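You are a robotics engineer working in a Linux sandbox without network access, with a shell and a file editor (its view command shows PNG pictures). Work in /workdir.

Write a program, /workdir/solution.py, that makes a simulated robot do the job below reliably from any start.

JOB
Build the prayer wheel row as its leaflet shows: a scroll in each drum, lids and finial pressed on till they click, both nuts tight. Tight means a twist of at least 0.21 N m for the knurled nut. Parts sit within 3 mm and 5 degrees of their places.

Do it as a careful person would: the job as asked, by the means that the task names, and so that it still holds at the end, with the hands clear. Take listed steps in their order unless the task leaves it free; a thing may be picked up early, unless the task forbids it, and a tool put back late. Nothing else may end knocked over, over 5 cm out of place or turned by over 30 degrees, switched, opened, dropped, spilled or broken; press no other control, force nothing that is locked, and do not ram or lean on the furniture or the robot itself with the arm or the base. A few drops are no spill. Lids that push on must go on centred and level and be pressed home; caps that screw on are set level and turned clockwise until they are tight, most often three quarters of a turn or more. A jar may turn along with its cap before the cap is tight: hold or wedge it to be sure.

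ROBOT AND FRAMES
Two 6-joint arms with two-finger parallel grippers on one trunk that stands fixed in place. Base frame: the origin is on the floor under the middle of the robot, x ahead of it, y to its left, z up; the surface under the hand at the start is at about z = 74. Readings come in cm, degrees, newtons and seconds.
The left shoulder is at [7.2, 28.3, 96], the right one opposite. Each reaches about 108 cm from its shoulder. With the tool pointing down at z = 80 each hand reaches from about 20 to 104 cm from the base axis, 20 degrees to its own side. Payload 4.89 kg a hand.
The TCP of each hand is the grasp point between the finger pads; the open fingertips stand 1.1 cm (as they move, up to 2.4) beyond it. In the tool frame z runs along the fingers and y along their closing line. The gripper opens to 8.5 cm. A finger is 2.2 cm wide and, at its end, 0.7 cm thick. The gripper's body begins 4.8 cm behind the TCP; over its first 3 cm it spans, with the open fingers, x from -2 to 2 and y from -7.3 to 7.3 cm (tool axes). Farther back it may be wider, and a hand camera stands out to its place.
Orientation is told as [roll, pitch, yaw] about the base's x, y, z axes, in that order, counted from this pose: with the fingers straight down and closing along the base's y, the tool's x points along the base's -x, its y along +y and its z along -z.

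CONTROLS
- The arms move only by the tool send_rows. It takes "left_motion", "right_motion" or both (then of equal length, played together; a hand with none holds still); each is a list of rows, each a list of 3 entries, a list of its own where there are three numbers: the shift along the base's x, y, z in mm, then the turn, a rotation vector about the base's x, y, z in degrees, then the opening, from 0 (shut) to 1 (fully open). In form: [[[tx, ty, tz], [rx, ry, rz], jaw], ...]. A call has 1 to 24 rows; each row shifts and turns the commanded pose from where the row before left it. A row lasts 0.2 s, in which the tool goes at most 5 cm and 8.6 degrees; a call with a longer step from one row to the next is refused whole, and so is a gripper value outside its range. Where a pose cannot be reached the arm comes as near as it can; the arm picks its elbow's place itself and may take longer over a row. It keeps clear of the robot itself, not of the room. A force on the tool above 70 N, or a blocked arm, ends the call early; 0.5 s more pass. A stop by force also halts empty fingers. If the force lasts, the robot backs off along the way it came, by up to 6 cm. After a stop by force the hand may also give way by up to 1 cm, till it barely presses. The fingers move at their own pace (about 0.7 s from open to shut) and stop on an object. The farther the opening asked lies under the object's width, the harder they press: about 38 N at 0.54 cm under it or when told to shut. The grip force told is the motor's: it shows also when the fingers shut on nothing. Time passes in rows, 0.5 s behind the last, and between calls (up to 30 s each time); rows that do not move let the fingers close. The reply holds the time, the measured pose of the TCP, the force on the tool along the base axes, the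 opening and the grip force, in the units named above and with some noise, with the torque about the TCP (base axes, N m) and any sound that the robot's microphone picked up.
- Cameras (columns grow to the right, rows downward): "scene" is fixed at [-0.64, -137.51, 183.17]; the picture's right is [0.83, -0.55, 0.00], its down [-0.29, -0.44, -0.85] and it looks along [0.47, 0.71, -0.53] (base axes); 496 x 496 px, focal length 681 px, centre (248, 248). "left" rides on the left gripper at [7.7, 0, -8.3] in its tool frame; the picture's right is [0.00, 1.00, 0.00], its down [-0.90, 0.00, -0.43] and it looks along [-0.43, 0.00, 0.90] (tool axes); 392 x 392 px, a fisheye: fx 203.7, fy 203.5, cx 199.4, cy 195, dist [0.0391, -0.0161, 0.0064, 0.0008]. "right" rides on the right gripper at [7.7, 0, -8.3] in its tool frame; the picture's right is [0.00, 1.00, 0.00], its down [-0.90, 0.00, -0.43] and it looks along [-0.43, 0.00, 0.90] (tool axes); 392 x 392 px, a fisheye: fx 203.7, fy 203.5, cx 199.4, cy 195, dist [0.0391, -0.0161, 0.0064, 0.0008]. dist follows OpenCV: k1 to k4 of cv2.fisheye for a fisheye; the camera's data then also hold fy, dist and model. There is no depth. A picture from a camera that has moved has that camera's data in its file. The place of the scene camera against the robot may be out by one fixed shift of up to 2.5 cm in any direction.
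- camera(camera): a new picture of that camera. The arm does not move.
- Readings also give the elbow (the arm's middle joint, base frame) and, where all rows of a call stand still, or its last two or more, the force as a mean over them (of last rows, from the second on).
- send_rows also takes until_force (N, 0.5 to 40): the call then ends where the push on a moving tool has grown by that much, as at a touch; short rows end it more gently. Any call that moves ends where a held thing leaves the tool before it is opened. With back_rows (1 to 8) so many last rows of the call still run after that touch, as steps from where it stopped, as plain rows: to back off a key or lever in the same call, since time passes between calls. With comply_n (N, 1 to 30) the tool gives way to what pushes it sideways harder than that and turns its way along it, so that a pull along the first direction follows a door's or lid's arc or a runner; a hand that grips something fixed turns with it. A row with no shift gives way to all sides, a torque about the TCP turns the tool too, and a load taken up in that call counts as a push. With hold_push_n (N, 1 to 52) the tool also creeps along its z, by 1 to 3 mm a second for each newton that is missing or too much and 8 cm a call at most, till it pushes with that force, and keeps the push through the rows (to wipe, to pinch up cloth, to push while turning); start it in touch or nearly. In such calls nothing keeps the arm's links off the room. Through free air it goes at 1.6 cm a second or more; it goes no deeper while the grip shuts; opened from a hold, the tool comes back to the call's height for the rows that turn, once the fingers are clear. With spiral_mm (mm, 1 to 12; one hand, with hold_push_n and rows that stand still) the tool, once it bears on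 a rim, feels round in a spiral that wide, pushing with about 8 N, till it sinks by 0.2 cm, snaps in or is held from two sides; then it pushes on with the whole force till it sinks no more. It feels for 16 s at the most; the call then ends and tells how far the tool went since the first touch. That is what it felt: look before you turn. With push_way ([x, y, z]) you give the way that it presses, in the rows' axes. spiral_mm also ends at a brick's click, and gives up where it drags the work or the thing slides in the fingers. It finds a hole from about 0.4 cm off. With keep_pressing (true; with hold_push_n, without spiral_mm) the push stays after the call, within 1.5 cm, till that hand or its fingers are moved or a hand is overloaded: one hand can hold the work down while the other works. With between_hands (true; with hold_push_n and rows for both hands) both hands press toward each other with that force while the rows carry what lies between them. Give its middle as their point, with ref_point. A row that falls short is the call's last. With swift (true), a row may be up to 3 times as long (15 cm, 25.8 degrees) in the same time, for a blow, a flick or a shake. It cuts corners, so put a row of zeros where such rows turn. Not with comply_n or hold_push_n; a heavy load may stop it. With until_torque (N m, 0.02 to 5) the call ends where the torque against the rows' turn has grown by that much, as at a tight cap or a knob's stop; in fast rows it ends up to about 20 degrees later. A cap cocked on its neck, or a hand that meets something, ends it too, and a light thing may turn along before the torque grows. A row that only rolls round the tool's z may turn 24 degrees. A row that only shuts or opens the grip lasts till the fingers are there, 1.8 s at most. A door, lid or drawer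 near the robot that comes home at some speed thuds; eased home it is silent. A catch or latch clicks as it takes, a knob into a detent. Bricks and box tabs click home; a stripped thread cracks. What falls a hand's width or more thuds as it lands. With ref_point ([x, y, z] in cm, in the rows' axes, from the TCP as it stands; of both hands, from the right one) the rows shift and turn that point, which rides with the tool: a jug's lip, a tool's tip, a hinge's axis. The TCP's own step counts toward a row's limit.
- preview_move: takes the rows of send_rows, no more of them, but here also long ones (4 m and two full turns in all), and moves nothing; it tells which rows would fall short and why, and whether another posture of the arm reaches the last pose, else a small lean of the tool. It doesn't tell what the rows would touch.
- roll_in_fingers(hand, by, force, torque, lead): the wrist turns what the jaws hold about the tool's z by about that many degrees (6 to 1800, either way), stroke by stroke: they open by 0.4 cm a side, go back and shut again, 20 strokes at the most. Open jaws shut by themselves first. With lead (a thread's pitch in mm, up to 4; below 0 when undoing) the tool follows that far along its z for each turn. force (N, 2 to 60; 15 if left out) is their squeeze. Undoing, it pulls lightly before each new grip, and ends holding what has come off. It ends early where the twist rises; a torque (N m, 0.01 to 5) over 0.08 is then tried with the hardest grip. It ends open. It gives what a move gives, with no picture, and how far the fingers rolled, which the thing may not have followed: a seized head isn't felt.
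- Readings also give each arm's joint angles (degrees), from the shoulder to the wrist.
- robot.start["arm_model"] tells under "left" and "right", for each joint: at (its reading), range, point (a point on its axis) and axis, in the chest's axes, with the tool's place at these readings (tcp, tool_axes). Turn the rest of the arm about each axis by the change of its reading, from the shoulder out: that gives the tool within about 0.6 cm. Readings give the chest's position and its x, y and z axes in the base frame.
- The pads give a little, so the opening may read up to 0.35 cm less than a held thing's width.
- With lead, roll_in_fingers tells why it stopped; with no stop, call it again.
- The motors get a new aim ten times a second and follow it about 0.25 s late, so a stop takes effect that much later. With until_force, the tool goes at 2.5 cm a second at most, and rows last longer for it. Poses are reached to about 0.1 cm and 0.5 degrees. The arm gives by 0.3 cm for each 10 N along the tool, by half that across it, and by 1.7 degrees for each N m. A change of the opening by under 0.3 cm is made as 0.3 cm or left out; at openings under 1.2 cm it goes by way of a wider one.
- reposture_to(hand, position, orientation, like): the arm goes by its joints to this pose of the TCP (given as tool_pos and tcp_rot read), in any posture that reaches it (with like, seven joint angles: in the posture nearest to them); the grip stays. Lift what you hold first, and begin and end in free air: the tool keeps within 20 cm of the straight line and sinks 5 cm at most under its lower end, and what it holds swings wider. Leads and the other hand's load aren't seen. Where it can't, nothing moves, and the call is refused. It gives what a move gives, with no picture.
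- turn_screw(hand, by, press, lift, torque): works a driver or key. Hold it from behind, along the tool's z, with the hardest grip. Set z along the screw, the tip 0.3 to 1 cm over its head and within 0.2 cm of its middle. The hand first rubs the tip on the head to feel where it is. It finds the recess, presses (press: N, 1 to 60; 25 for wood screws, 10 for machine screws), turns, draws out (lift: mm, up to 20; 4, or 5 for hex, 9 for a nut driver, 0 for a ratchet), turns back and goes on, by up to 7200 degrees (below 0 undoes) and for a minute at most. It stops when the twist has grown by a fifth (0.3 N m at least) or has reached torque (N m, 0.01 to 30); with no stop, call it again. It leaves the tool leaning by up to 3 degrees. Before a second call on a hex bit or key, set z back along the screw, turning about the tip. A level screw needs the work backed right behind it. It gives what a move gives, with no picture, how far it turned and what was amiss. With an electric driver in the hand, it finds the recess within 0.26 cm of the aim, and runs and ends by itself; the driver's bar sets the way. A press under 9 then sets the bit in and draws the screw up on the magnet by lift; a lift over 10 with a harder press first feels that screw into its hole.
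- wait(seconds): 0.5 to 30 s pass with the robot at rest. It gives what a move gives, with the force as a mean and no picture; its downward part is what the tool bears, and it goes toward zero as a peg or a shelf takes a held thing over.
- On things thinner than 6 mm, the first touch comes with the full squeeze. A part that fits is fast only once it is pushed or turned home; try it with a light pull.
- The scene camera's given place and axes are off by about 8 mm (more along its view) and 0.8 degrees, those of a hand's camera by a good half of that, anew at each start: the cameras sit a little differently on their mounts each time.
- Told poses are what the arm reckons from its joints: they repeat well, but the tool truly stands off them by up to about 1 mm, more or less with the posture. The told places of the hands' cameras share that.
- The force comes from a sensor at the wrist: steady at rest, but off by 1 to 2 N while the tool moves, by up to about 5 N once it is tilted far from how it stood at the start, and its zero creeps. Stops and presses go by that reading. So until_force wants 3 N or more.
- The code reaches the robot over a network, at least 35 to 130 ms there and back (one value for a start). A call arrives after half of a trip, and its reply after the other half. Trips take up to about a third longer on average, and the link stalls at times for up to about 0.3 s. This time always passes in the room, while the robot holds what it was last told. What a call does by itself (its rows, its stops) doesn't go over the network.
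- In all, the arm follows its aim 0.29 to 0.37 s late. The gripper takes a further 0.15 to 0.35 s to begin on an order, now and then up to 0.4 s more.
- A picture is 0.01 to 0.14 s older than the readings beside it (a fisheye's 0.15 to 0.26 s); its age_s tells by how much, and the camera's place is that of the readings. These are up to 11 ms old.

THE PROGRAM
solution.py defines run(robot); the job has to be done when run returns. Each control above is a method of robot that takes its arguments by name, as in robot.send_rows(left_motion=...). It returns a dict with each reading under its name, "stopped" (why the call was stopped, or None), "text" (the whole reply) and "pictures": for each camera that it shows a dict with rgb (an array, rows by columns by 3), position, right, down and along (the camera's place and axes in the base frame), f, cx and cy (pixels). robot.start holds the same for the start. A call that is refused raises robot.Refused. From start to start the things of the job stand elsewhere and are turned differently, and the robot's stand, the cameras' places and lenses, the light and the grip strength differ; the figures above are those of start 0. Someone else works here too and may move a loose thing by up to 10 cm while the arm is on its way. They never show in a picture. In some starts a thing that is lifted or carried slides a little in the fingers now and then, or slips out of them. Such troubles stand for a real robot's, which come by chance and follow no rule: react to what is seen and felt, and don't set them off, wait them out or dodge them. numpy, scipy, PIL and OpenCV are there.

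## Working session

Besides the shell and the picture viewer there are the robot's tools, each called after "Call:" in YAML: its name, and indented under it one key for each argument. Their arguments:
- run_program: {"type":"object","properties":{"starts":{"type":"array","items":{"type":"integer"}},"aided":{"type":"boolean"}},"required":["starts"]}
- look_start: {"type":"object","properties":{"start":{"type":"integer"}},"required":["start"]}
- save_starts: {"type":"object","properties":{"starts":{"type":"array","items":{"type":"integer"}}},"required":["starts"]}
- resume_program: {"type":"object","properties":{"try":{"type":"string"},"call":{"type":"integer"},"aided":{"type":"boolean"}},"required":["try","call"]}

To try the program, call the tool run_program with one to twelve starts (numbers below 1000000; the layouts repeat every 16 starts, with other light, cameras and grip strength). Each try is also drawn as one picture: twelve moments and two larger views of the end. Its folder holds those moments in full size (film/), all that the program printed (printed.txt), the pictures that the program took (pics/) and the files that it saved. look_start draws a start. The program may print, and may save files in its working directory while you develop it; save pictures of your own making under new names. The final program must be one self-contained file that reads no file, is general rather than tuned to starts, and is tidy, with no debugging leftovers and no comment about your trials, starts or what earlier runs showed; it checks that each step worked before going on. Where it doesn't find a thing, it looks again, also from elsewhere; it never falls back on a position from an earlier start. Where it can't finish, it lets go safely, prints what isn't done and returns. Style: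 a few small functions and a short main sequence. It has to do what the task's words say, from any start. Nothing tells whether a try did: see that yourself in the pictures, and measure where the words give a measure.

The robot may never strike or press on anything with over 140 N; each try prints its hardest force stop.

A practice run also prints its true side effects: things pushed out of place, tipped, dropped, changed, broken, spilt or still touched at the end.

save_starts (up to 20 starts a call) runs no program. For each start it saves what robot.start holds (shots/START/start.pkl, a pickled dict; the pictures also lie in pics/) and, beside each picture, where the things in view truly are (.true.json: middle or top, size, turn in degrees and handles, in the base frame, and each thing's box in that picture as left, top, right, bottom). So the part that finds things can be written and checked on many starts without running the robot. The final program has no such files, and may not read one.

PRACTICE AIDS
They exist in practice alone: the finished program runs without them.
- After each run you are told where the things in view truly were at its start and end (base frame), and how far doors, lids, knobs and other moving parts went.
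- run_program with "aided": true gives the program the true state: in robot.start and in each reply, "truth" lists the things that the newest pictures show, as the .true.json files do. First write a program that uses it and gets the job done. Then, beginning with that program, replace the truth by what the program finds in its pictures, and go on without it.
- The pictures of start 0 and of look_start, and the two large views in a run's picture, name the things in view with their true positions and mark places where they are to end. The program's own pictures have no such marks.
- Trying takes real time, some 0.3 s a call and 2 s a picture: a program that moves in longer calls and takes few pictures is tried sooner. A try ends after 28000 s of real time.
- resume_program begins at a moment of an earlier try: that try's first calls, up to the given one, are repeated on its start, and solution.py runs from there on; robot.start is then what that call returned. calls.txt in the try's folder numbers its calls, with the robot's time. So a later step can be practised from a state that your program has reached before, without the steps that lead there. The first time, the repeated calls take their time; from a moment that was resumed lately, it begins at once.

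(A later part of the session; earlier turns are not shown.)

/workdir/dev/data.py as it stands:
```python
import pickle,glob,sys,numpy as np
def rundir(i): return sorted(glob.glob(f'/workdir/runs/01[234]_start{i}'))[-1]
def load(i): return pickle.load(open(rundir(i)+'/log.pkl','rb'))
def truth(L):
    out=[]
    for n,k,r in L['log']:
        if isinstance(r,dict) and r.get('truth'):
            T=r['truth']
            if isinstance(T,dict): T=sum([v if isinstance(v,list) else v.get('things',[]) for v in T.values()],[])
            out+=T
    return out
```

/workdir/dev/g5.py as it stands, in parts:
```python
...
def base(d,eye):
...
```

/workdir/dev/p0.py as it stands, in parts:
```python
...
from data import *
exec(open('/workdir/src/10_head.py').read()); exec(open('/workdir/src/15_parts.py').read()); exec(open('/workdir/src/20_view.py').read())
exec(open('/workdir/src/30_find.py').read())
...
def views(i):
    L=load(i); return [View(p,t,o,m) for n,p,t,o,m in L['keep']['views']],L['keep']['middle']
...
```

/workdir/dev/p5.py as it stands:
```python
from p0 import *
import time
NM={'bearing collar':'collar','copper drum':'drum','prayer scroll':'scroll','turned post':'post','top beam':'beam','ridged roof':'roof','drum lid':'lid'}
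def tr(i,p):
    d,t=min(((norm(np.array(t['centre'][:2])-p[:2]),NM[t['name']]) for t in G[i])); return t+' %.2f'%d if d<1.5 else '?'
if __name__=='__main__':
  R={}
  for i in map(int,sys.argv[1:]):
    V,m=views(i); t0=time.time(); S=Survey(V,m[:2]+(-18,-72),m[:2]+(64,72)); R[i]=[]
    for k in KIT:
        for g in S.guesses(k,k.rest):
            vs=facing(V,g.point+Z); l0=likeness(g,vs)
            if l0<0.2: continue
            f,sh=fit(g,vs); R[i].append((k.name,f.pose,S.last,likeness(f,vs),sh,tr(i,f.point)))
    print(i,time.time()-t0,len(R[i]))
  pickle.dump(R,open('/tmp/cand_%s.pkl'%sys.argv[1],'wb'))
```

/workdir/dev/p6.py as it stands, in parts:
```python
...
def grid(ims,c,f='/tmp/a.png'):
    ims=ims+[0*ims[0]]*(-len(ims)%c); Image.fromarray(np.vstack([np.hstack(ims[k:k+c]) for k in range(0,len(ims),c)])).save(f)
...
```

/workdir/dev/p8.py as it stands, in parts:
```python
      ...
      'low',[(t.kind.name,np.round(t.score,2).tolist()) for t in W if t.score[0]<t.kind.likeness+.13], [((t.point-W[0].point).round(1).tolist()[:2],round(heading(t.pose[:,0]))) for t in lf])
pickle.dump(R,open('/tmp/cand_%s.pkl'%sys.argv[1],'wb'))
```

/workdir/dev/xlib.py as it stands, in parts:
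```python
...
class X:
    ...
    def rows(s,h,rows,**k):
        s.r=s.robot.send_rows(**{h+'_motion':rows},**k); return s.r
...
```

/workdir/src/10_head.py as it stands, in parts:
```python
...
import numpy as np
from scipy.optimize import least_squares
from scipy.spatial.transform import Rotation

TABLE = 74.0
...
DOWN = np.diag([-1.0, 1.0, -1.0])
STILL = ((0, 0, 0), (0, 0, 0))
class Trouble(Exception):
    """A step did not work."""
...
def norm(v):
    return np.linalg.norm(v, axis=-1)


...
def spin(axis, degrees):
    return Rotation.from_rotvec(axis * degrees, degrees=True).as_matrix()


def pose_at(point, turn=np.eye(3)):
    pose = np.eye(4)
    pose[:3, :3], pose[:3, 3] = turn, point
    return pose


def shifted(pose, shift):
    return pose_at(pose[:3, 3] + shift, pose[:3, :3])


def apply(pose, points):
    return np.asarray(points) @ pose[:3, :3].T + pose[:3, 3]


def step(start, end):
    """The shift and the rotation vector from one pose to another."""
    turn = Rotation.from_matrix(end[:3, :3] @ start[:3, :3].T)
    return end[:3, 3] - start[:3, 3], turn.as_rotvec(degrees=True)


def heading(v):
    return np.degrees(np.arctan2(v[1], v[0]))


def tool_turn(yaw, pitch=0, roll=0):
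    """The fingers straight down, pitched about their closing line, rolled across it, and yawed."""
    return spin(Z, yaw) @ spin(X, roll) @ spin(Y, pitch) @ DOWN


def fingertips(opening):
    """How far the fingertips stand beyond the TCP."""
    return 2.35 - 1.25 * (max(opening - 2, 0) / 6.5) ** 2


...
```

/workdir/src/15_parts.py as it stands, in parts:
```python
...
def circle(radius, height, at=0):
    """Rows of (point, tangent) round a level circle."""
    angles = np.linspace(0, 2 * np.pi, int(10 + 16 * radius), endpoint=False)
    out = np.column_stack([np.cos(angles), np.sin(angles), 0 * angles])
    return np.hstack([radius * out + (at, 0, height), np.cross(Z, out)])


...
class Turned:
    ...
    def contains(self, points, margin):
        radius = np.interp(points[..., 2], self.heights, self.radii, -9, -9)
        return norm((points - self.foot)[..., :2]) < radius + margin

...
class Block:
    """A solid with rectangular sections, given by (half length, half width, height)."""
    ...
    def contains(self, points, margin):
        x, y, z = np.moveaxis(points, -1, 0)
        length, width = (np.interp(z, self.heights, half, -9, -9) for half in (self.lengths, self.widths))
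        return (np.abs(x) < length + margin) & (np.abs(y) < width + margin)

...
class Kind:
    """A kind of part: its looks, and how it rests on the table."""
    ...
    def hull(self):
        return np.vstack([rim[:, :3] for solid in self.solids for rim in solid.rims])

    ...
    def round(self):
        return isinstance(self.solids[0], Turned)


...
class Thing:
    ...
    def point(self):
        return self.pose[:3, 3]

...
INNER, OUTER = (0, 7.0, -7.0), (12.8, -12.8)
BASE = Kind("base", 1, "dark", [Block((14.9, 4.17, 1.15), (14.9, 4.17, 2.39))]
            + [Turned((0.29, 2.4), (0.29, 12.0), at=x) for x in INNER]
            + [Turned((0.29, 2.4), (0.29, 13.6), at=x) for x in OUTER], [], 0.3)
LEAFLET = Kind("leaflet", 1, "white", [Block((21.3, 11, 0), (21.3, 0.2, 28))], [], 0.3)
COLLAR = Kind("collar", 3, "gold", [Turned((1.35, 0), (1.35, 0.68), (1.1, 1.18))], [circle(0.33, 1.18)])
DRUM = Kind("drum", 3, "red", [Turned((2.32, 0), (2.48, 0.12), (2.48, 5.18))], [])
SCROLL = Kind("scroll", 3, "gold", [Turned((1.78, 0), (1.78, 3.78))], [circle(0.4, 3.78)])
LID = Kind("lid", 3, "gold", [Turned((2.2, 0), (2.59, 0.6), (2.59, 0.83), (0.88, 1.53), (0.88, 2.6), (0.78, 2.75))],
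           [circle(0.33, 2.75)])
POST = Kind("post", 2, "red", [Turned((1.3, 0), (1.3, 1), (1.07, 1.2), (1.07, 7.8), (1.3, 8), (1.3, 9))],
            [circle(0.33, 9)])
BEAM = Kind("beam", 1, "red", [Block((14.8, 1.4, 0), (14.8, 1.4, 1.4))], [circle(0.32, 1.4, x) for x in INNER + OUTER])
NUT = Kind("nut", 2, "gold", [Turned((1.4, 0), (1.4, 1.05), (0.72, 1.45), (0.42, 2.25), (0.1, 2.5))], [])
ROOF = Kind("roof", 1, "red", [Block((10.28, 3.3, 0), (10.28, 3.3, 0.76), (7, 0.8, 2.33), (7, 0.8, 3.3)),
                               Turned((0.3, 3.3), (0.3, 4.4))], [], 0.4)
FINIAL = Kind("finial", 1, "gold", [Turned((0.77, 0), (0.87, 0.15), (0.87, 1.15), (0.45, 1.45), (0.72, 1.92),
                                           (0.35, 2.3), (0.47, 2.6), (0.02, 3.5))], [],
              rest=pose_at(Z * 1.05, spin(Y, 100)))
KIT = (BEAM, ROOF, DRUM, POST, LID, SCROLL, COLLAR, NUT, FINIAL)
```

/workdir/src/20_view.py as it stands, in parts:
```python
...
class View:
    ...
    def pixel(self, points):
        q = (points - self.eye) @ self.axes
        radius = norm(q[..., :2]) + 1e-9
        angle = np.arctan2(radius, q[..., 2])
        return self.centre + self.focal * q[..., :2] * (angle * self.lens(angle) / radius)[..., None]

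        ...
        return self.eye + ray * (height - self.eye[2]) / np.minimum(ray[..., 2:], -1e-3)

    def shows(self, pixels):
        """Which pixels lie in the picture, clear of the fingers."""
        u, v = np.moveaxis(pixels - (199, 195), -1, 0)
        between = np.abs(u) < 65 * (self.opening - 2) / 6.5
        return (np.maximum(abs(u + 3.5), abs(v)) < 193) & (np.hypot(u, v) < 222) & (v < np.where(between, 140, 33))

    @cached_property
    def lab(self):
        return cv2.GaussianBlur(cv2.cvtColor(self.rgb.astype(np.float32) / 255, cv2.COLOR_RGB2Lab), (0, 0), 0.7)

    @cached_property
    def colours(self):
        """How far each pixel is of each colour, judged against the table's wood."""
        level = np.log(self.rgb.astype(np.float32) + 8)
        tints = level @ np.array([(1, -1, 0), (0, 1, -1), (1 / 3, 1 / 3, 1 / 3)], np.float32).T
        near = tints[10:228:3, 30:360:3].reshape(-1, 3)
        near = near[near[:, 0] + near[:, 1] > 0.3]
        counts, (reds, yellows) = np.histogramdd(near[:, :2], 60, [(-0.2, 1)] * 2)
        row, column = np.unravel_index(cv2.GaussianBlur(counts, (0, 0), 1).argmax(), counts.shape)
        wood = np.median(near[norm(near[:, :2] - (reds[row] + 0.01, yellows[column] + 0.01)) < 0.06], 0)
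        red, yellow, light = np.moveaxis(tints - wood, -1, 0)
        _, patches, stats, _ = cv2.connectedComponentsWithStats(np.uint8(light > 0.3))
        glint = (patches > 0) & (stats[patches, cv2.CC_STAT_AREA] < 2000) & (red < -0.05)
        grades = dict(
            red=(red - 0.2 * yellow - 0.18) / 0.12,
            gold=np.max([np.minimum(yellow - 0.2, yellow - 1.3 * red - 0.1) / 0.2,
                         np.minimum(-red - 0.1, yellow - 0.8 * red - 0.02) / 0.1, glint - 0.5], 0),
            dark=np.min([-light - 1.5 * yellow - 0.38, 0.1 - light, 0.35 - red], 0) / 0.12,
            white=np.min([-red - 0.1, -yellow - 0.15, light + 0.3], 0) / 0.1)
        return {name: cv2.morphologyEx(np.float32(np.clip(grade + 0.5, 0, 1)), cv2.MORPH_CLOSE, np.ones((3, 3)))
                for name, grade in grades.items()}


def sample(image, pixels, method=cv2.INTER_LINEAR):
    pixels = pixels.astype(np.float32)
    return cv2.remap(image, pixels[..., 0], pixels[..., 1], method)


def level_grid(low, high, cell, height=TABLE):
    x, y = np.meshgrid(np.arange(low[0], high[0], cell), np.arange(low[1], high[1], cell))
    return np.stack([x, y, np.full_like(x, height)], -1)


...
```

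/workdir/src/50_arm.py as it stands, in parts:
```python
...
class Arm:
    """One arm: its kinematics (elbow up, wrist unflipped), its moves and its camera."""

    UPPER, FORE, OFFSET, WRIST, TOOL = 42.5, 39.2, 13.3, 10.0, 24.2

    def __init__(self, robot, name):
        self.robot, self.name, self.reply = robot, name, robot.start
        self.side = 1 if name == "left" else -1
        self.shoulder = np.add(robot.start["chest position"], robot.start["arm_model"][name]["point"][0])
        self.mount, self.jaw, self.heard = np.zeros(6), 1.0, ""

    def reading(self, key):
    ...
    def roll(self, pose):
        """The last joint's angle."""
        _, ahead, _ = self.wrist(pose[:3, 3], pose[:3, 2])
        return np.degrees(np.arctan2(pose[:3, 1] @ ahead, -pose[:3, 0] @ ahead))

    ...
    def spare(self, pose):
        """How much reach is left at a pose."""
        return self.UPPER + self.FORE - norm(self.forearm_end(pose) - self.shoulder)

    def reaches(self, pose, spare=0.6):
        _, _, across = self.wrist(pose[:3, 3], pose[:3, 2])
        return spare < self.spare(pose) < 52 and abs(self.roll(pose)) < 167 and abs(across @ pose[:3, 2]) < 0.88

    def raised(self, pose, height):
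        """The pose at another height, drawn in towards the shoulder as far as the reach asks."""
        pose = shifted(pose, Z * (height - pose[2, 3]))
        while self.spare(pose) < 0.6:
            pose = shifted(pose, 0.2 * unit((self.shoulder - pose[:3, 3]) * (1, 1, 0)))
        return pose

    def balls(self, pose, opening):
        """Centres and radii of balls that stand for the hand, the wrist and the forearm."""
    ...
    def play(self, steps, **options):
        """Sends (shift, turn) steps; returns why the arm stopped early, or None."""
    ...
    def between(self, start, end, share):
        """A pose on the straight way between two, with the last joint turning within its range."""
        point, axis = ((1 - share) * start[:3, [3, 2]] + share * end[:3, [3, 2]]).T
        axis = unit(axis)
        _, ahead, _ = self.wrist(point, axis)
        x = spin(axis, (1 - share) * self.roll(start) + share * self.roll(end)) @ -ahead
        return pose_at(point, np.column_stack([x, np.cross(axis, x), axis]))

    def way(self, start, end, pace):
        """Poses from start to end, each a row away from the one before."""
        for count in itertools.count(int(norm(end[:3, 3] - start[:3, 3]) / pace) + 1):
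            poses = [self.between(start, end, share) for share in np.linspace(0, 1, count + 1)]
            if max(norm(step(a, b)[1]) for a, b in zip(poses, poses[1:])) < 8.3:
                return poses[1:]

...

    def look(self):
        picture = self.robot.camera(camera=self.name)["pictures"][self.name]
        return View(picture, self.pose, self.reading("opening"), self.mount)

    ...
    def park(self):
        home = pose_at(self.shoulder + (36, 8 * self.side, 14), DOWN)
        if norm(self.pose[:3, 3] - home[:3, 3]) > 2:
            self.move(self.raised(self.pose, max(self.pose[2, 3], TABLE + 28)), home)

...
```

View /tmp/a.png

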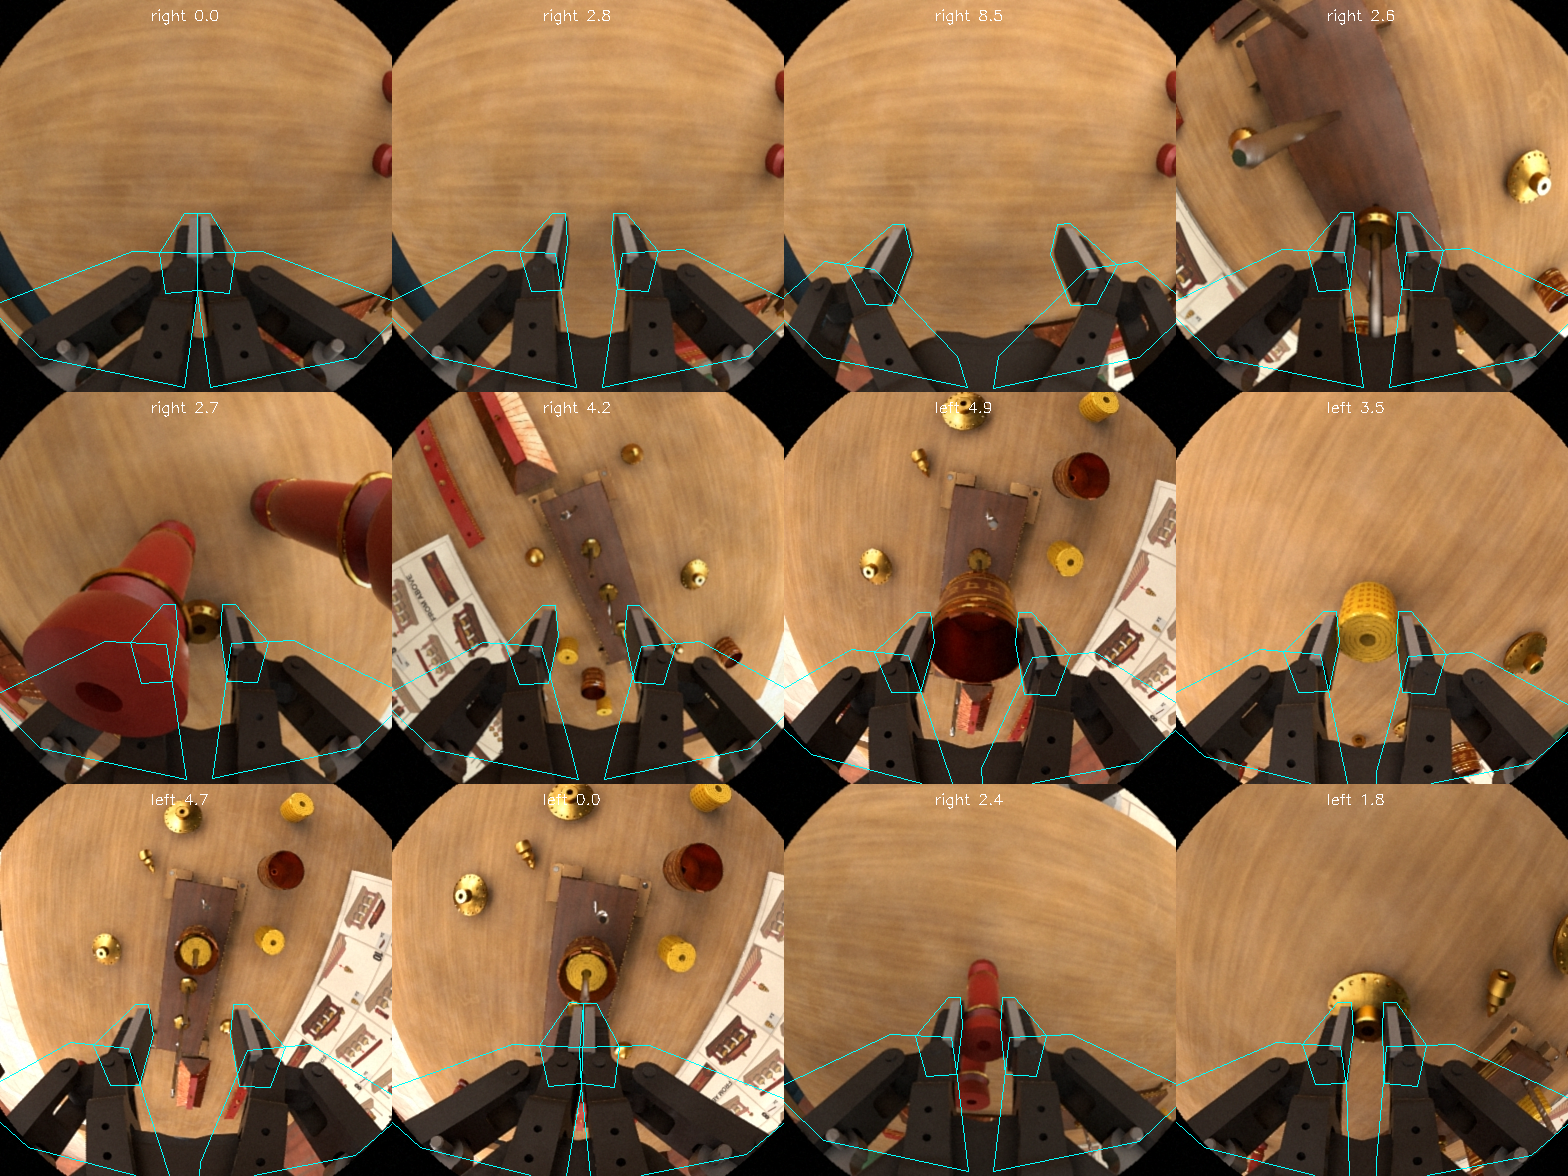

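```bash
cd /workdir && python - <<'E'
s=open('src/20_view.py').read()
a=s.index("    def shows(self"); b=s.index("    @cached_property\n    def lab")
s=s[:a]+'''    @cached_property
    def clear(self):
        """A mask of the picture without its dark corners, its border and the gripper."""
        mask = cv2.circle(np.zeros(self.rgb.shape[:2], np.uint8), np.int32(self.centre), 224, 1, -1)
        mask[[0, -1]] = mask[:, [0, -1]] = mask[int(self.centre[1]) + 135:] = 0
        y, z = self.opening / 2, fingertips(self.opening)
        for corners in ([(1.1, y, z), (1.1, y + 0.75, z), (1.1, y, z - 3.8), (1.4, y + 1.6, z - 3.8)],
                        [(1.4, y, z - 3.8), (1.4, y + 2.8, z - 3.8), (2, 0.5, -6), (2, 7.3, -6), (1.4, 11, -4)]):
            for side in (-1, 1):
                points = np.vstack([np.multiply(corners, (x, side, 1)) for x in (-1, 1)])
                cv2.fillConvexPoly(mask, cv2.convexHull(np.int32(self.pixel(apply(self.tool, points)) + 0.5)), 0)
        return cv2.erode(mask, np.ones((5, 5)))

    def shows(self, pixels):
        u, v = np.moveaxis(np.clip(pixels + 0.5, 0, len(self.clear) - 1).astype(int), -1, 0)
        return self.clear[v, u] > 0

'''+s[b:]
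s=s.replace('''        grades = dict(
''','''        grades = dict(
            wood=(0.09 - np.hypot(red, yellow)) / 0.04,
''')
open('src/20_view.py','w').write(s)

s=open('src/15_parts.py').read()
s=s.replace('''    @cached_property
    def size(self):''','''    @cached_property
    def skin(self):
        """Points all over the surface."""
        points = [self.hull]
        for solid in self.solids:
            cells = np.stack(np.meshgrid(*(np.linspace(a, b, int((b - a) / 0.4) + 2) for a, b in solid.box.T)), -1)
            inside = solid.contains(cells, 0.01)
            points.append(cells[inside & ~binary_erosion(inside)])
        return np.vstack(points)

    @cached_property
    def size(self):''')
s=s.replace('''LEAFLET = ''','''CLEAT = Kind("cleat", 4, "wood", [Block((2.6, 2.2, 0), (2.6, 2.2, 1.2))], [])
LEAFLET = ''')
open('src/15_parts.py','w').write(s)
s=open('src/10_head.py').read()
s=s.replace("from scipy.optimize import least_squares\n","from scipy.ndimage import binary_erosion\nfrom scipy.optimize import least_squares\nfrom scipy.spatial import cKDTree\n")
open('src/10_head.py','w').write(s)
E
cd dev; cat > p14.py <<'E'
from p6 import *
B=pickle.load(open('bases.pkl','rb')); ims=[]
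for h in (0.8,1.2,1.6):
  S=[]
  for i in range(16):
    V,m=views(i); g=apply(B[i],level_grid((8,-8),(19,8),0.04,h))
    for v in V:
        uv=v.pixel(g); ok=v.shows(uv)&(norm(g-v.eye)<34)
        s=sample(v.rgb,uv,cv2.INTER_CUBIC).astype(np.float32); s[~ok]=np.nan
        if ok.any(): S.append(s)
  im=np.clip(np.nanmean(S,0)*1.4,0,255).astype(np.uint8)
  im[::25,::5]=255; im[::5,::25]=255; ims.append(cv2.resize(im,None,fx=1.5,fy=1.5))
grid(ims,3)
E
python p14.py
```

```text
(no output)
```

View /tmp/a.png

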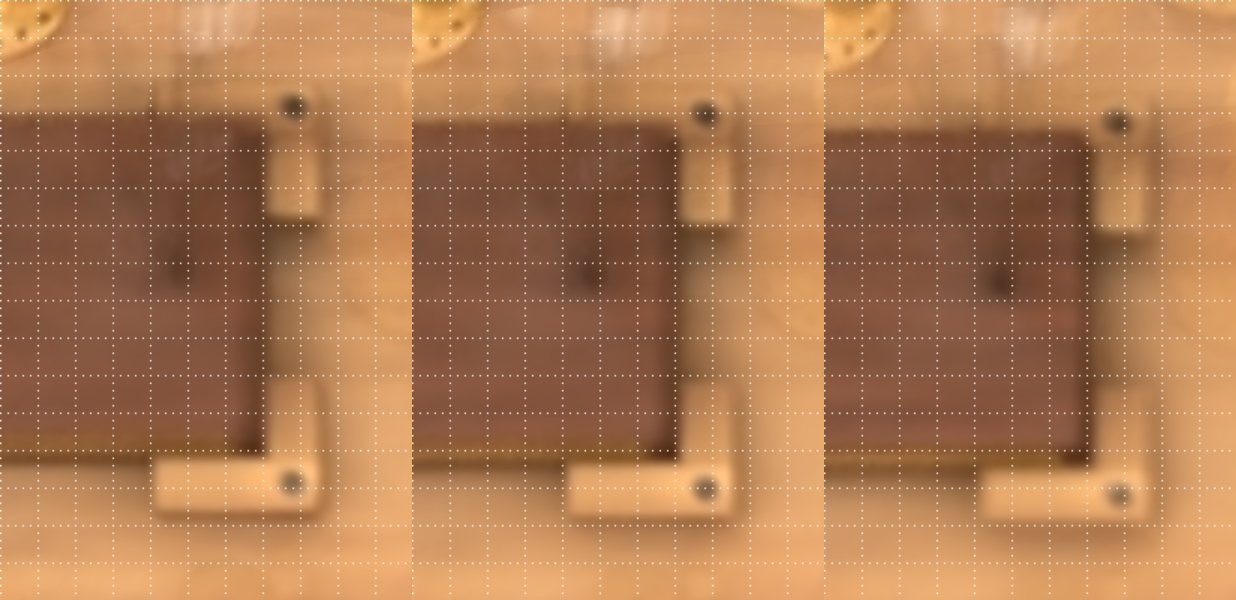

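```bash
cd /workdir && sed -i 's/Block((2.6, 2.2, 0), (2.6, 2.2, 1.2))/Block((2.25, 1.9, 0), (2.25, 1.9, 1.15))/' src/15_parts.py && cat > src/17_steps.py <<'E'


@dataclass
class Step:
    """A step of the leaflet.  Heights are those of the part's foot over the table."""
    kind: Kind
    places: tuple   # along the base
    tip: float      # where it meets the rod, pegs or pin
    stop: float     # how far down the hand takes it
    seat: float     # where it ends
    width: float    # between the pads
    bite: float     # how near to its foot the fingertips come
    jaw: float = 0  # the opening asked for to grip it
    lean: float = 32  # how far the hand may lean when it puts the part on


STEPS = (Step(COLLAR, INNER, 12.2, 6.2, 2.4, 2.7, 0.17),
         Step(DRUM, INNER, 12.2, 3.6, 3.6, 4.95, 3.2, jaw=0.5),
         Step(SCROLL, INNER, 12.2, 6.6, 4.2, 3.55, 2.6, jaw=0.37),
         Step(LID, INNER, 12.2, 8.5, 8.2, 1.8, 1.7),
         Step(POST, OUTER, 13.8, 2.4, 2.4, 2.5, 6.15),
         Step(BEAM, (0,), 13.8, 11.4, 11.4, 2.8, 0.27),
         Step(NUT, OUTER, 13.8, 13.4, 12.8, 2.7, 0.2, lean=0),
         Step(ROOF, (0,), 13.6, 12.8, 12.8, 1.6, 2.55),
         Step(FINIAL, (0,), 17.2, 16.7, 16.1, 1.7, -0.35, lean=80))
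E
cat > src/60_plan.py <<'E'


# ---------------------------------------------------------------- planning

GAPE = 1.3  # how much wider than a part the fingers open
LOOK = 7.0  # how far over a part the hand stops to look


class Room:
    """The room that is left to one arm between the things and the other arm."""

    def __init__(self, arm, things, other_arm):
        self.arm = arm
        self.tree = cKDTree(np.vstack([apply(thing.pose, thing.kind.skin) for thing in things]))
        self.others = other_arm.balls(other_arm.home, 8.5)

    def clearance(self, pose, opening, load=None):
        """The smallest gap at a pose, as a multiple of the gap that is needed."""
        centres, radii = self.arm.balls(pose, opening)
        gaps = np.minimum(self.tree.query(centres, distance_upper_bound=12)[0],
                          np.where(radii > 0.5, centres[:, 2] - TABLE, 99))
        gaps = np.minimum(gaps, (cdist(centres, self.others[0]) - self.others[1] - 3).min(1))
        least = np.min((gaps - radii) / (0.25 + 0.15 * radii))
        if load is not None:
            least = min(least, self.tree.query(apply(pose @ load.pose, load.kind.hull[::3]))[0].min() / 0.6)
        return least

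    def best(self, poses, opening, rise):
        """The cost and the pose of the best of some poses to come down to from so far above."""
        best = np.inf, None
        for pose in poses:
            if self.arm.reaches(pose) and self.arm.reaches(shifted(pose, Z * rise)):
                least = 4
                for height in np.linspace(0, 1, 5) ** 1.5 * rise:
                    least = min(least, self.clearance(shifted(pose, Z * height), opening))
                    if least < 1:
                        break
                cost = 2 / least + abs(self.arm.roll(pose)) / 900 + 0.4 / self.arm.spare(pose)
                if least >= 1 and cost < best[0]:
                    best = cost, pose
        return best

    def route(self, goal, opening, load=None):
        """Poses that lead over the things to a goal."""
        arm, start = self.arm, self.arm.pose
        hang = 2.5 if load is None else max(2.5, -apply(start @ load.pose, load.kind.hull)[:, 2].min() + start[2, 3])
        routes = []
        for extra, back in itertools.product((0, 5, 12), (0, 12, 25)):
            height = max(start[2, 3], goal[2, 3], TABLE + 17 + hang + extra)
            up, over = arm.raised(start, height), arm.raised(goal, height)
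            via = [shifted(pose, -X * back) for pose in (up, over) if back and pose[0, 3] - back > 40]
            way = arm.way([up, *via, over], 3.5)
            least = min(self.clearance(pose, opening, load) if arm.reaches(pose, 0, 170) else 0 for pose in way)
            routes.append((least, [up, *via, over, goal]))
            if least > 3:
                break
        least, poses = max(routes, key=lambda route: route[0])
        if least < 0.7:
            raise Trouble("there is no free way for the arm")
        return poses


def grip_on(step, pitch, bite=None):
    """The tool's pose in a part's frame, closing along its y, with the pads' lower corner near its axis."""
    turn, side = tool_turn(0, pitch), np.clip(-pitch / 15, -1, 1) * 0.55
    height = (step.bite if bite is None else bite) + (1.1 - abs(side)) * abs(np.sin(np.radians(pitch)))
    return pose_at(Z * height - turn @ (side, 0, fingertips(step.width)), turn)


def turned_round(kind, pose, grip):
    """The tool's poses for all the ways in which a part can be turned without it showing."""
    return [pose @ pose_at(0 * Z, spin(Z, yaw)) @ grip for yaw in range(0, 360, 10 if kind.round else 180)]


def grasps(step, thing, pitch):
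    """The poses in which the tool can take a thing from the table with one pitch."""
    poses = [pose for pose in turned_round(step.kind, thing.pose, grip_on(step, pitch)) if abs(pose[2, 1]) < 0.05]
    if not step.kind.round:
        poses += [pose @ pose_at(0 * Z, spin(X, roll)) for pose in poses for roll in (-10, 10)]
    tips = np.array([(x, y * step.width / 2, fingertips(step.width)) for x in (-1.1, 1.1) for y in (-1, 1)])
    return [shifted(pose, Z * max(0, TABLE + 0.15 - apply(pose, tips)[:, 2].min())) for pose in poses if pose[2, 2] < -0.6]


@dataclass
class Plan:
    arm: Arm
    thing: Thing
    pick: np.ndarray
    put: np.ndarray
    place: float = None  # none if the thing is only set down elsewhere


class Planner:
    def __init__(self, bench, step):
        self.bench, self.step, self.picks, self.puts = bench, step, {}, {}
        self.pitches = sorted(range(-80, 81, 8), key=abs)

    def pick(self, arm, thing, pitch):
        if (arm, thing, pitch) not in self.picks:
            poses = grasps(self.step, thing, pitch)
            level = [pose for pose in poses if abs(pose[2, 1]) < 0.05]
            room, opening = self.bench.room(arm, thing), self.step.width + GAPE
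            best = room.best(level, opening, LOOK)
            if best[1] is None:
                cost, pose = room.best(poses[len(level):], opening, LOOK)
                best = cost + 1, pose
            self.picks[arm, thing, pitch] = best
        return self.picks[arm, thing, pitch]

    def put(self, arm, place, pitch):
        if (arm, place, pitch) not in self.puts:
            step = self.step
            poses = turned_round(step.kind, self.bench.at(place, step.stop + 0.2), grip_on(step, pitch))
            self.puts[arm, place, pitch] = self.bench.room(arm).best(poses, step.width + GAPE, step.tip - step.stop + 2)
        return self.puts[arm, place, pitch]

    def direct(self, things, places):
        """The best plan that takes one of the things straight to one of the places."""
        best = np.inf, None
        for pitch, arm, thing, place in itertools.product(self.pitches, self.bench.arms, things, places):
            lean = abs(pitch) / 16
            if abs(pitch) <= self.step.lean and lean + 1.1 < best[0] and self.pick(arm, thing, pitch)[0] < best[0]:
                (here, pick), (there, put) = self.pick(arm, thing, pitch), self.put(arm, place, pitch)
                if lean + here + there < best[0]:
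                    best = lean + here + there, Plan(arm, thing, pick, put, place)
        return best[1]

    def fetch(self, things, places):
        """A plan that sets one of the things down where it can be taken straight to one of the places."""
        kind = self.step.kind
        for pitch, thing, arm in itertools.product(self.pitches, things, self.bench.arms):
            pick = self.pick(arm, thing, pitch)[1]
            if pick is not None:
                room, grip = self.bench.room(arm, thing), grip_on(self.step, pitch)
                for moved in itertools.islice(self.bench.free_spots(kind, thing), 24):
                    poses = grasps(self.step, moved, pitch)
                    _, put = room.best([pose for pose in poses if abs(pose[2, 1]) < 0.05], self.step.width + GAPE, LOOK)
                    if put is not None and self.direct([moved], places):
                        return Plan(arm, thing, pick, put)
        raise Trouble(f"no {kind.name} can be reached")
E
cat > src/70_bench.py <<'E'


# ---------------------------------------------------------------- the table and what is on it

class Bench:
    """The two arms and what they know of the things on the table."""

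    def __init__(self, robot):
        self.arms = [Arm(robot, "left"), Arm(robot, "right")]
        self.middle = np.mean([arm.pose[:3, 3] for arm in self.arms], 0) * (1, 1, 0) + Z * TABLE
        self.base, self.outline, self.fixed, self.built, self.loose = None, None, [], [], []

    @property
    def things(self):
        return [self.base] + self.fixed + self.built + self.loose

    def at(self, place, height):
        return self.base.pose @ pose_at((place, 0, height))

    def room(self, arm, apart=None):
        other, = (other for other in self.arms if other is not arm)
        return Room(arm, [thing for thing in self.things if thing is not apart], other)

    def on_table(self, point, margin):
        return cv2.pointPolygonTest(self.outline, (float(point[0]), float(point[1])), True) > margin

    def free_spots(self, kind, apart):
        """Yields things of a kind resting on free places, the handiest for both arms first."""
        tree = self.room(self.arms[0], apart).tree
        spots = level_grid((40, -50), (self.base.point[0] - 8, 50), 3).reshape(-1, 3)
        gaps = tree.query(spots + Z)[0]
        yaws = (180, 150, 210) if kind is FINIAL else (0,) if kind.round else (90, 0)
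        for i in np.argsort(norm(spots - (60, 0, TABLE)) / 6 - np.minimum(gaps, 10)):
            for yaw in yaws:
                thing = Thing(kind, pose_at(spots[i], spin(Z, yaw)) @ kind.rest)
                if self.on_table(spots[i], kind.size[0] + 4) and tree.query(apply(thing.pose, kind.hull))[0].min() > 2.5:
                    yield thing
E
python - <<'E'
s=open('/workdir/src/50_arm.py').read()
s=s.replace('''        self.mount, self.jaw''','''        self.home = pose_at(self.shoulder + (28, 22 * self.side, 16), DOWN)
        self.mount, self.jaw''')
s=s.replace('''    def reaches(self, pose, spare=0.6):''','''    def reaches(self, pose, spare=0.6, roll=165):''').replace("abs(self.roll(pose)) < 167","abs(self.roll(pose)) < roll")
s=s.replace('''    def raised(self, pose, height):
        """The pose at another height, drawn in towards the shoulder as far as the reach asks."""
        pose = shifted(pose, Z * (height - pose[2, 3]))
        while self.spare(pose) < 0.6:''','''    def raised(self, pose, height, spare=0.6):
        """The pose at another height, drawn in towards the shoulder as far as the reach asks."""
        pose = shifted(pose, Z * (height - pose[2, 3]))
        while self.spare(pose) < spare:''')
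a=s.index("    def way(self"); b=s.index("    def look(self)")
s=s[:a]+'''    def way(self, poses, pace):
        """A way through some poses, in steps that fit into rows."""
        way = [poses[0]]
        for start, end in itertools.pairwise(poses):
            for count in itertools.count(int(norm(end[:3, 3] - start[:3, 3]) / pace) + 1, 2):
                part = [self.between(start, end, share) for share in np.linspace(0, 1, count + 1)]
                steps = norm(np.array([difference(a, b) for a, b in itertools.pairwise(part)]))
                if np.all(steps < (4.9, 8.3)):
                    break
            way += part[1:]
        return way

    def move(self, *poses, pace=3.5):
        """Goes through the poses in free air and comes to rest at the last."""
        way = self.way([self.pose, *poses], pace)
        stopped = self.play([difference(a, b) for a, b in itertools.pairwise(way)] + [STILL] * 2)
        if stopped or norm(self.pose[:3, 3] - poses[-1][:3, 3]) > 1.5:
            raise Trouble(f"the {self.name} arm was stopped on its way: {stopped}")

'''+s[b:]
s=s.replace("        return pose_at(point, np.column_stack([x, np.cross(axis, x), axis]))","        return self.raised(pose_at(point, np.column_stack([x, np.cross(axis, x), axis])), point[2], 0.1)")
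s=s.replace('''        home = pose_at(self.shoulder + (36, 8 * self.side, 14), DOWN)
        if norm(self.pose[:3, 3] - home[:3, 3]) > 2:
            self.move(self.raised(self.pose, max(self.pose[2, 3], TABLE + 28)), home)''','''        if norm(self.pose[:3, 3] - self.home[:3, 3]) > 2:
            self.move(self.raised(self.pose, max(self.pose[2, 3], TABLE + 28)), self.home)''')
s=s.replace("42.5, 39.2, 13.3, 10.0","42.5, 39.2, 13.3, 10.0")
open('/workdir/src/50_arm.py','w').write(s)
s=open('/workdir/src/10_head.py').read()
s=s.replace("def step(start, end)","def difference(start, end)").replace("from scipy.spatial.transform","from scipy.spatial.distance import cdist\nfrom scipy.spatial.transform")
open('/workdir/src/10_head.py','w').write(s)
E
cat > dev/q0.py <<'E'
import sys,glob,time; sys.path.insert(0,'/workdir/dev')
from data import *
for f in sorted(glob.glob('/workdir/src/*.py')): exec(compile(open(f).read(),f,'exec'))
K={k.name:k for k in KIT+(BASE,LEAFLET)}
class R0:
    def __init__(s,i): s.start=pickle.load(open(f'/workdir/shots/{i}/start.pkl','rb'))
def setpose(a,p):
    a.reply=dict(a.reply); a.reply[a.name+'_tool_pos']=p[:3,3]; a.reply[a.name+'_tcp_rot']=Rotation.from_matrix(p[:3,:3]@DOWN).as_euler('xyz',degrees=True)
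def bench(i):
    W={**pickle.load(open('/tmp/cand_0.pkl','rb')),**pickle.load(open('/tmp/cand_8.pkl','rb'))}[i]; T=[Thing(K[n],p) for n,p in W]
    b=Bench(R0(i)); b.base=T[0]; b.fixed=[T[1]]+[Thing(CLEAT,b.base.pose@pose_at((14.35*x,3.9*y,0))) for x in (-1,1) for y in (-1,1)]; b.loose=T[2:]
    c=T[0].point; b.outline=np.float32([(c[0]-40,c[1]-55),(c[0]+40,c[1]-55),(c[0]+40,c[1]+55),(c[0]-40,c[1]+55)])
    for a in b.arms: setpose(a,a.home)
    return b
if __name__=='__main__':
  for i in map(int,sys.argv[1:]):
    b=bench(i); t0=time.time(); out=[]
    try:
      for st in STEPS:
        places=list(st.places)
        while places:
            P=Planner(b,st); things=[t for t in b.loose if t.kind is st.kind]
            p=P.direct(things,places) or P.fetch(things,places); a=p.arm
            for o in b.arms:
                if o is not a: setpose(o,o.home)
            H=np.linalg.inv(p.pick)@p.thing.pose; th=round(np.degrees(np.arccos(np.clip(-H[2,2],-1,1))))
            r1=b.room(a).route(shifted(p.pick,Z*LOOK),st.width+GAPE); setpose(a,shifted(p.pick,Z*LOOK)); b.loose.remove(p.thing)
            rise=LOOK if p.place is None else st.tip-st.stop+1
            r2=b.room(a).route(shifted(p.put,Z*rise),st.width,Thing(st.kind,H)); setpose(a,shifted(p.put,Z*(rise+4)))
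            out.append(f"{st.kind.name[:3]}{a.name[0].upper()}{th}"+('*' if p.place is None else '')+('v' if len(r1)+len(r2)>6 else ''))
            if p.place is None:
                q=p.put@H; b.loose.append(Thing(st.kind,pose_at((*q[:2,3],TABLE),spin(Z,heading(q[:,2] if st.kind is FINIAL else q[:,0])))@st.kind.rest))
            else: b.built.append(Thing(st.kind,b.at(p.place,st.seat))); places.remove(p.place)
    except Trouble as e: out.append('TROUBLE '+str(e))
    print(i,round(time.time()-t0),' '.join(out),flush=True)
E
cp /tmp/cand_0.pkl /tmp/cand_8.pkl dev/; sed -i 's#/tmp/cand_#/workdir/dev/cand_#g' dev/q0.py; cd dev; export OMP_NUM_THREADS=1; timeout 550 python q0.py 0 1 2 3 4 5 6 7 >/tmp/o1 2>&1 & timeout 550 python q0.py 8 9 10 11 12 13 14 15 >/tmp/o2 2>&1; wait; cat /tmp/o1 /tmp/o2
```

```text
0 13 colL0 colL0 colR8 druL0 druR0 druL0 scrR0 scrL0 scrL0 lidL8 lidR8 lidL24 posR0 posR40* posL0 beaR0 nutR0 nutR24* nutL0 rooR0v finR48
1 15 colL0 colL0 colL16 druL0 druL0 druL0 scrL0 scrL0 scrL40*v scrL0 lidL0 lidL0 lidL0 posR0 posR32 beaL0 nutR0 nutR0* nutL0 rooR16v finL48
2 9 colL0 colL0 colL8 druL0 druL0 druL0 scrL0 scrL0 scrL0 lidL0 lidL0 lidL0 posR0 posL16 beaL0 nutL0 nutR0 rooR16v TROUBLE no finial can be reached
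3 13 colR0 colR0 colL0 druL0 druL0 druL8 scrL0 scrL0 scrL16 lidR0 lidL0 lidL0 posR0 posL8 beaR10 nutR0 nutR0* nutL0 rooR0v TROUBLE no finial can be reached
4 11 colR0 colR0 colR16 druR0 druR0 druL0 scrL0 scrL8 scrR16 lidL0 lidL8 lidL16 posR0 posL0 beaR0 nutR0 nutR8*v nutL0 rooR0 finR48
5 12 colL0 colL0 colL0 druL0 druL0 druL0 scrL0 scrL0 scrL0 lidL0 lidL0 lidL8 posL0 posL16 beaL0 nutR0 nutR24* nutL0 rooR16v TROUBLE no finial can be reached
6 13 colR0 colR0 colR0 druR0 druR0 druL8 scrR0 scrR16 scrL24 lidL8 lidL16 lidL24 posR0 posR8 beaR0 nutR0 nutR8* nutL0 rooR0 finR48
7 11 colL0 colL0 colR0 druL0 druL0 druL8 scrL0 scrL0 scrL8 lidL0 lidL0 lidL32 posL0 posL16 beaR0 nutR0 nutR8* nutL0 rooR8 TROUBLE no finial can be reached
8 14 colR0 colR0 colL0 druR0 druL0 druL0 scrL0 scrL8 scrL8 lidL0 lidL0 lidL8 posR0 posR16 beaR0 nutR0 nutR8* nutL0 rooR0v finR48
9 12 colR0 colR0 colL8 druR0 druR0 druL8 scrL8 scrL16 scrL24 lidR0 lidL8 lidL16 posR0 posR24 beaR0 nutR0 nutR8* nutL0 rooR0v TROUBLE no finial can be reached
10 14 colR0 colR0 colL8 druR0 druL8 druL24 scrR0 scrL8 scrR16 lidR0 lidL8 lidL16 posR0 posR8 beaR0 nutR0 nutR0 rooR0v TROUBLE no finial can be reached
11 14 colL0 colL0 colR0 druL0 druL0 druL0 scrL0 scrL0 scrL32v lidL0 lidL0 lidL0 posL0 posR24 beaL8 nutR8* nutL0 nutR24* nutR0 rooR16v finR48
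12 15 colR0 colL0 colR0 druR0 druL0 druR0 scrL0 scrL0 scrL24 lidL0 lidL0 lidL8 posR0 posR16 beaR0 nutR16* nutR0 nutR16* nutL0 rooR0v finR48
13 13 colL0 colL0 colR8 druL0 druL0 druL8 scrL0 scrL0 scrL40* scrR0 lidL0 lidL0 lidL8 posR0 posR24 beaR0 nutR0 nutR0* nutL0 rooR8v TROUBLE no finial can be reached
14 11 colL0 colL0 colL0 druL0 druL0 druL0 scrL0 scrL0 scrL24 lidL0 lidL0 lidL16 posR16 posR32 beaR16 nutR0 nutR0* nutL0 rooL0v TROUBLE no finial can be reached
15 10 colR0 colR0 colR0 druR0 druR24 druR24 scrR0 scrR0 scrR0 lidR0 lidR0 lidR0 posR0 posR8 beaR0 nutR0 nutR0 rooR0v finR48
```

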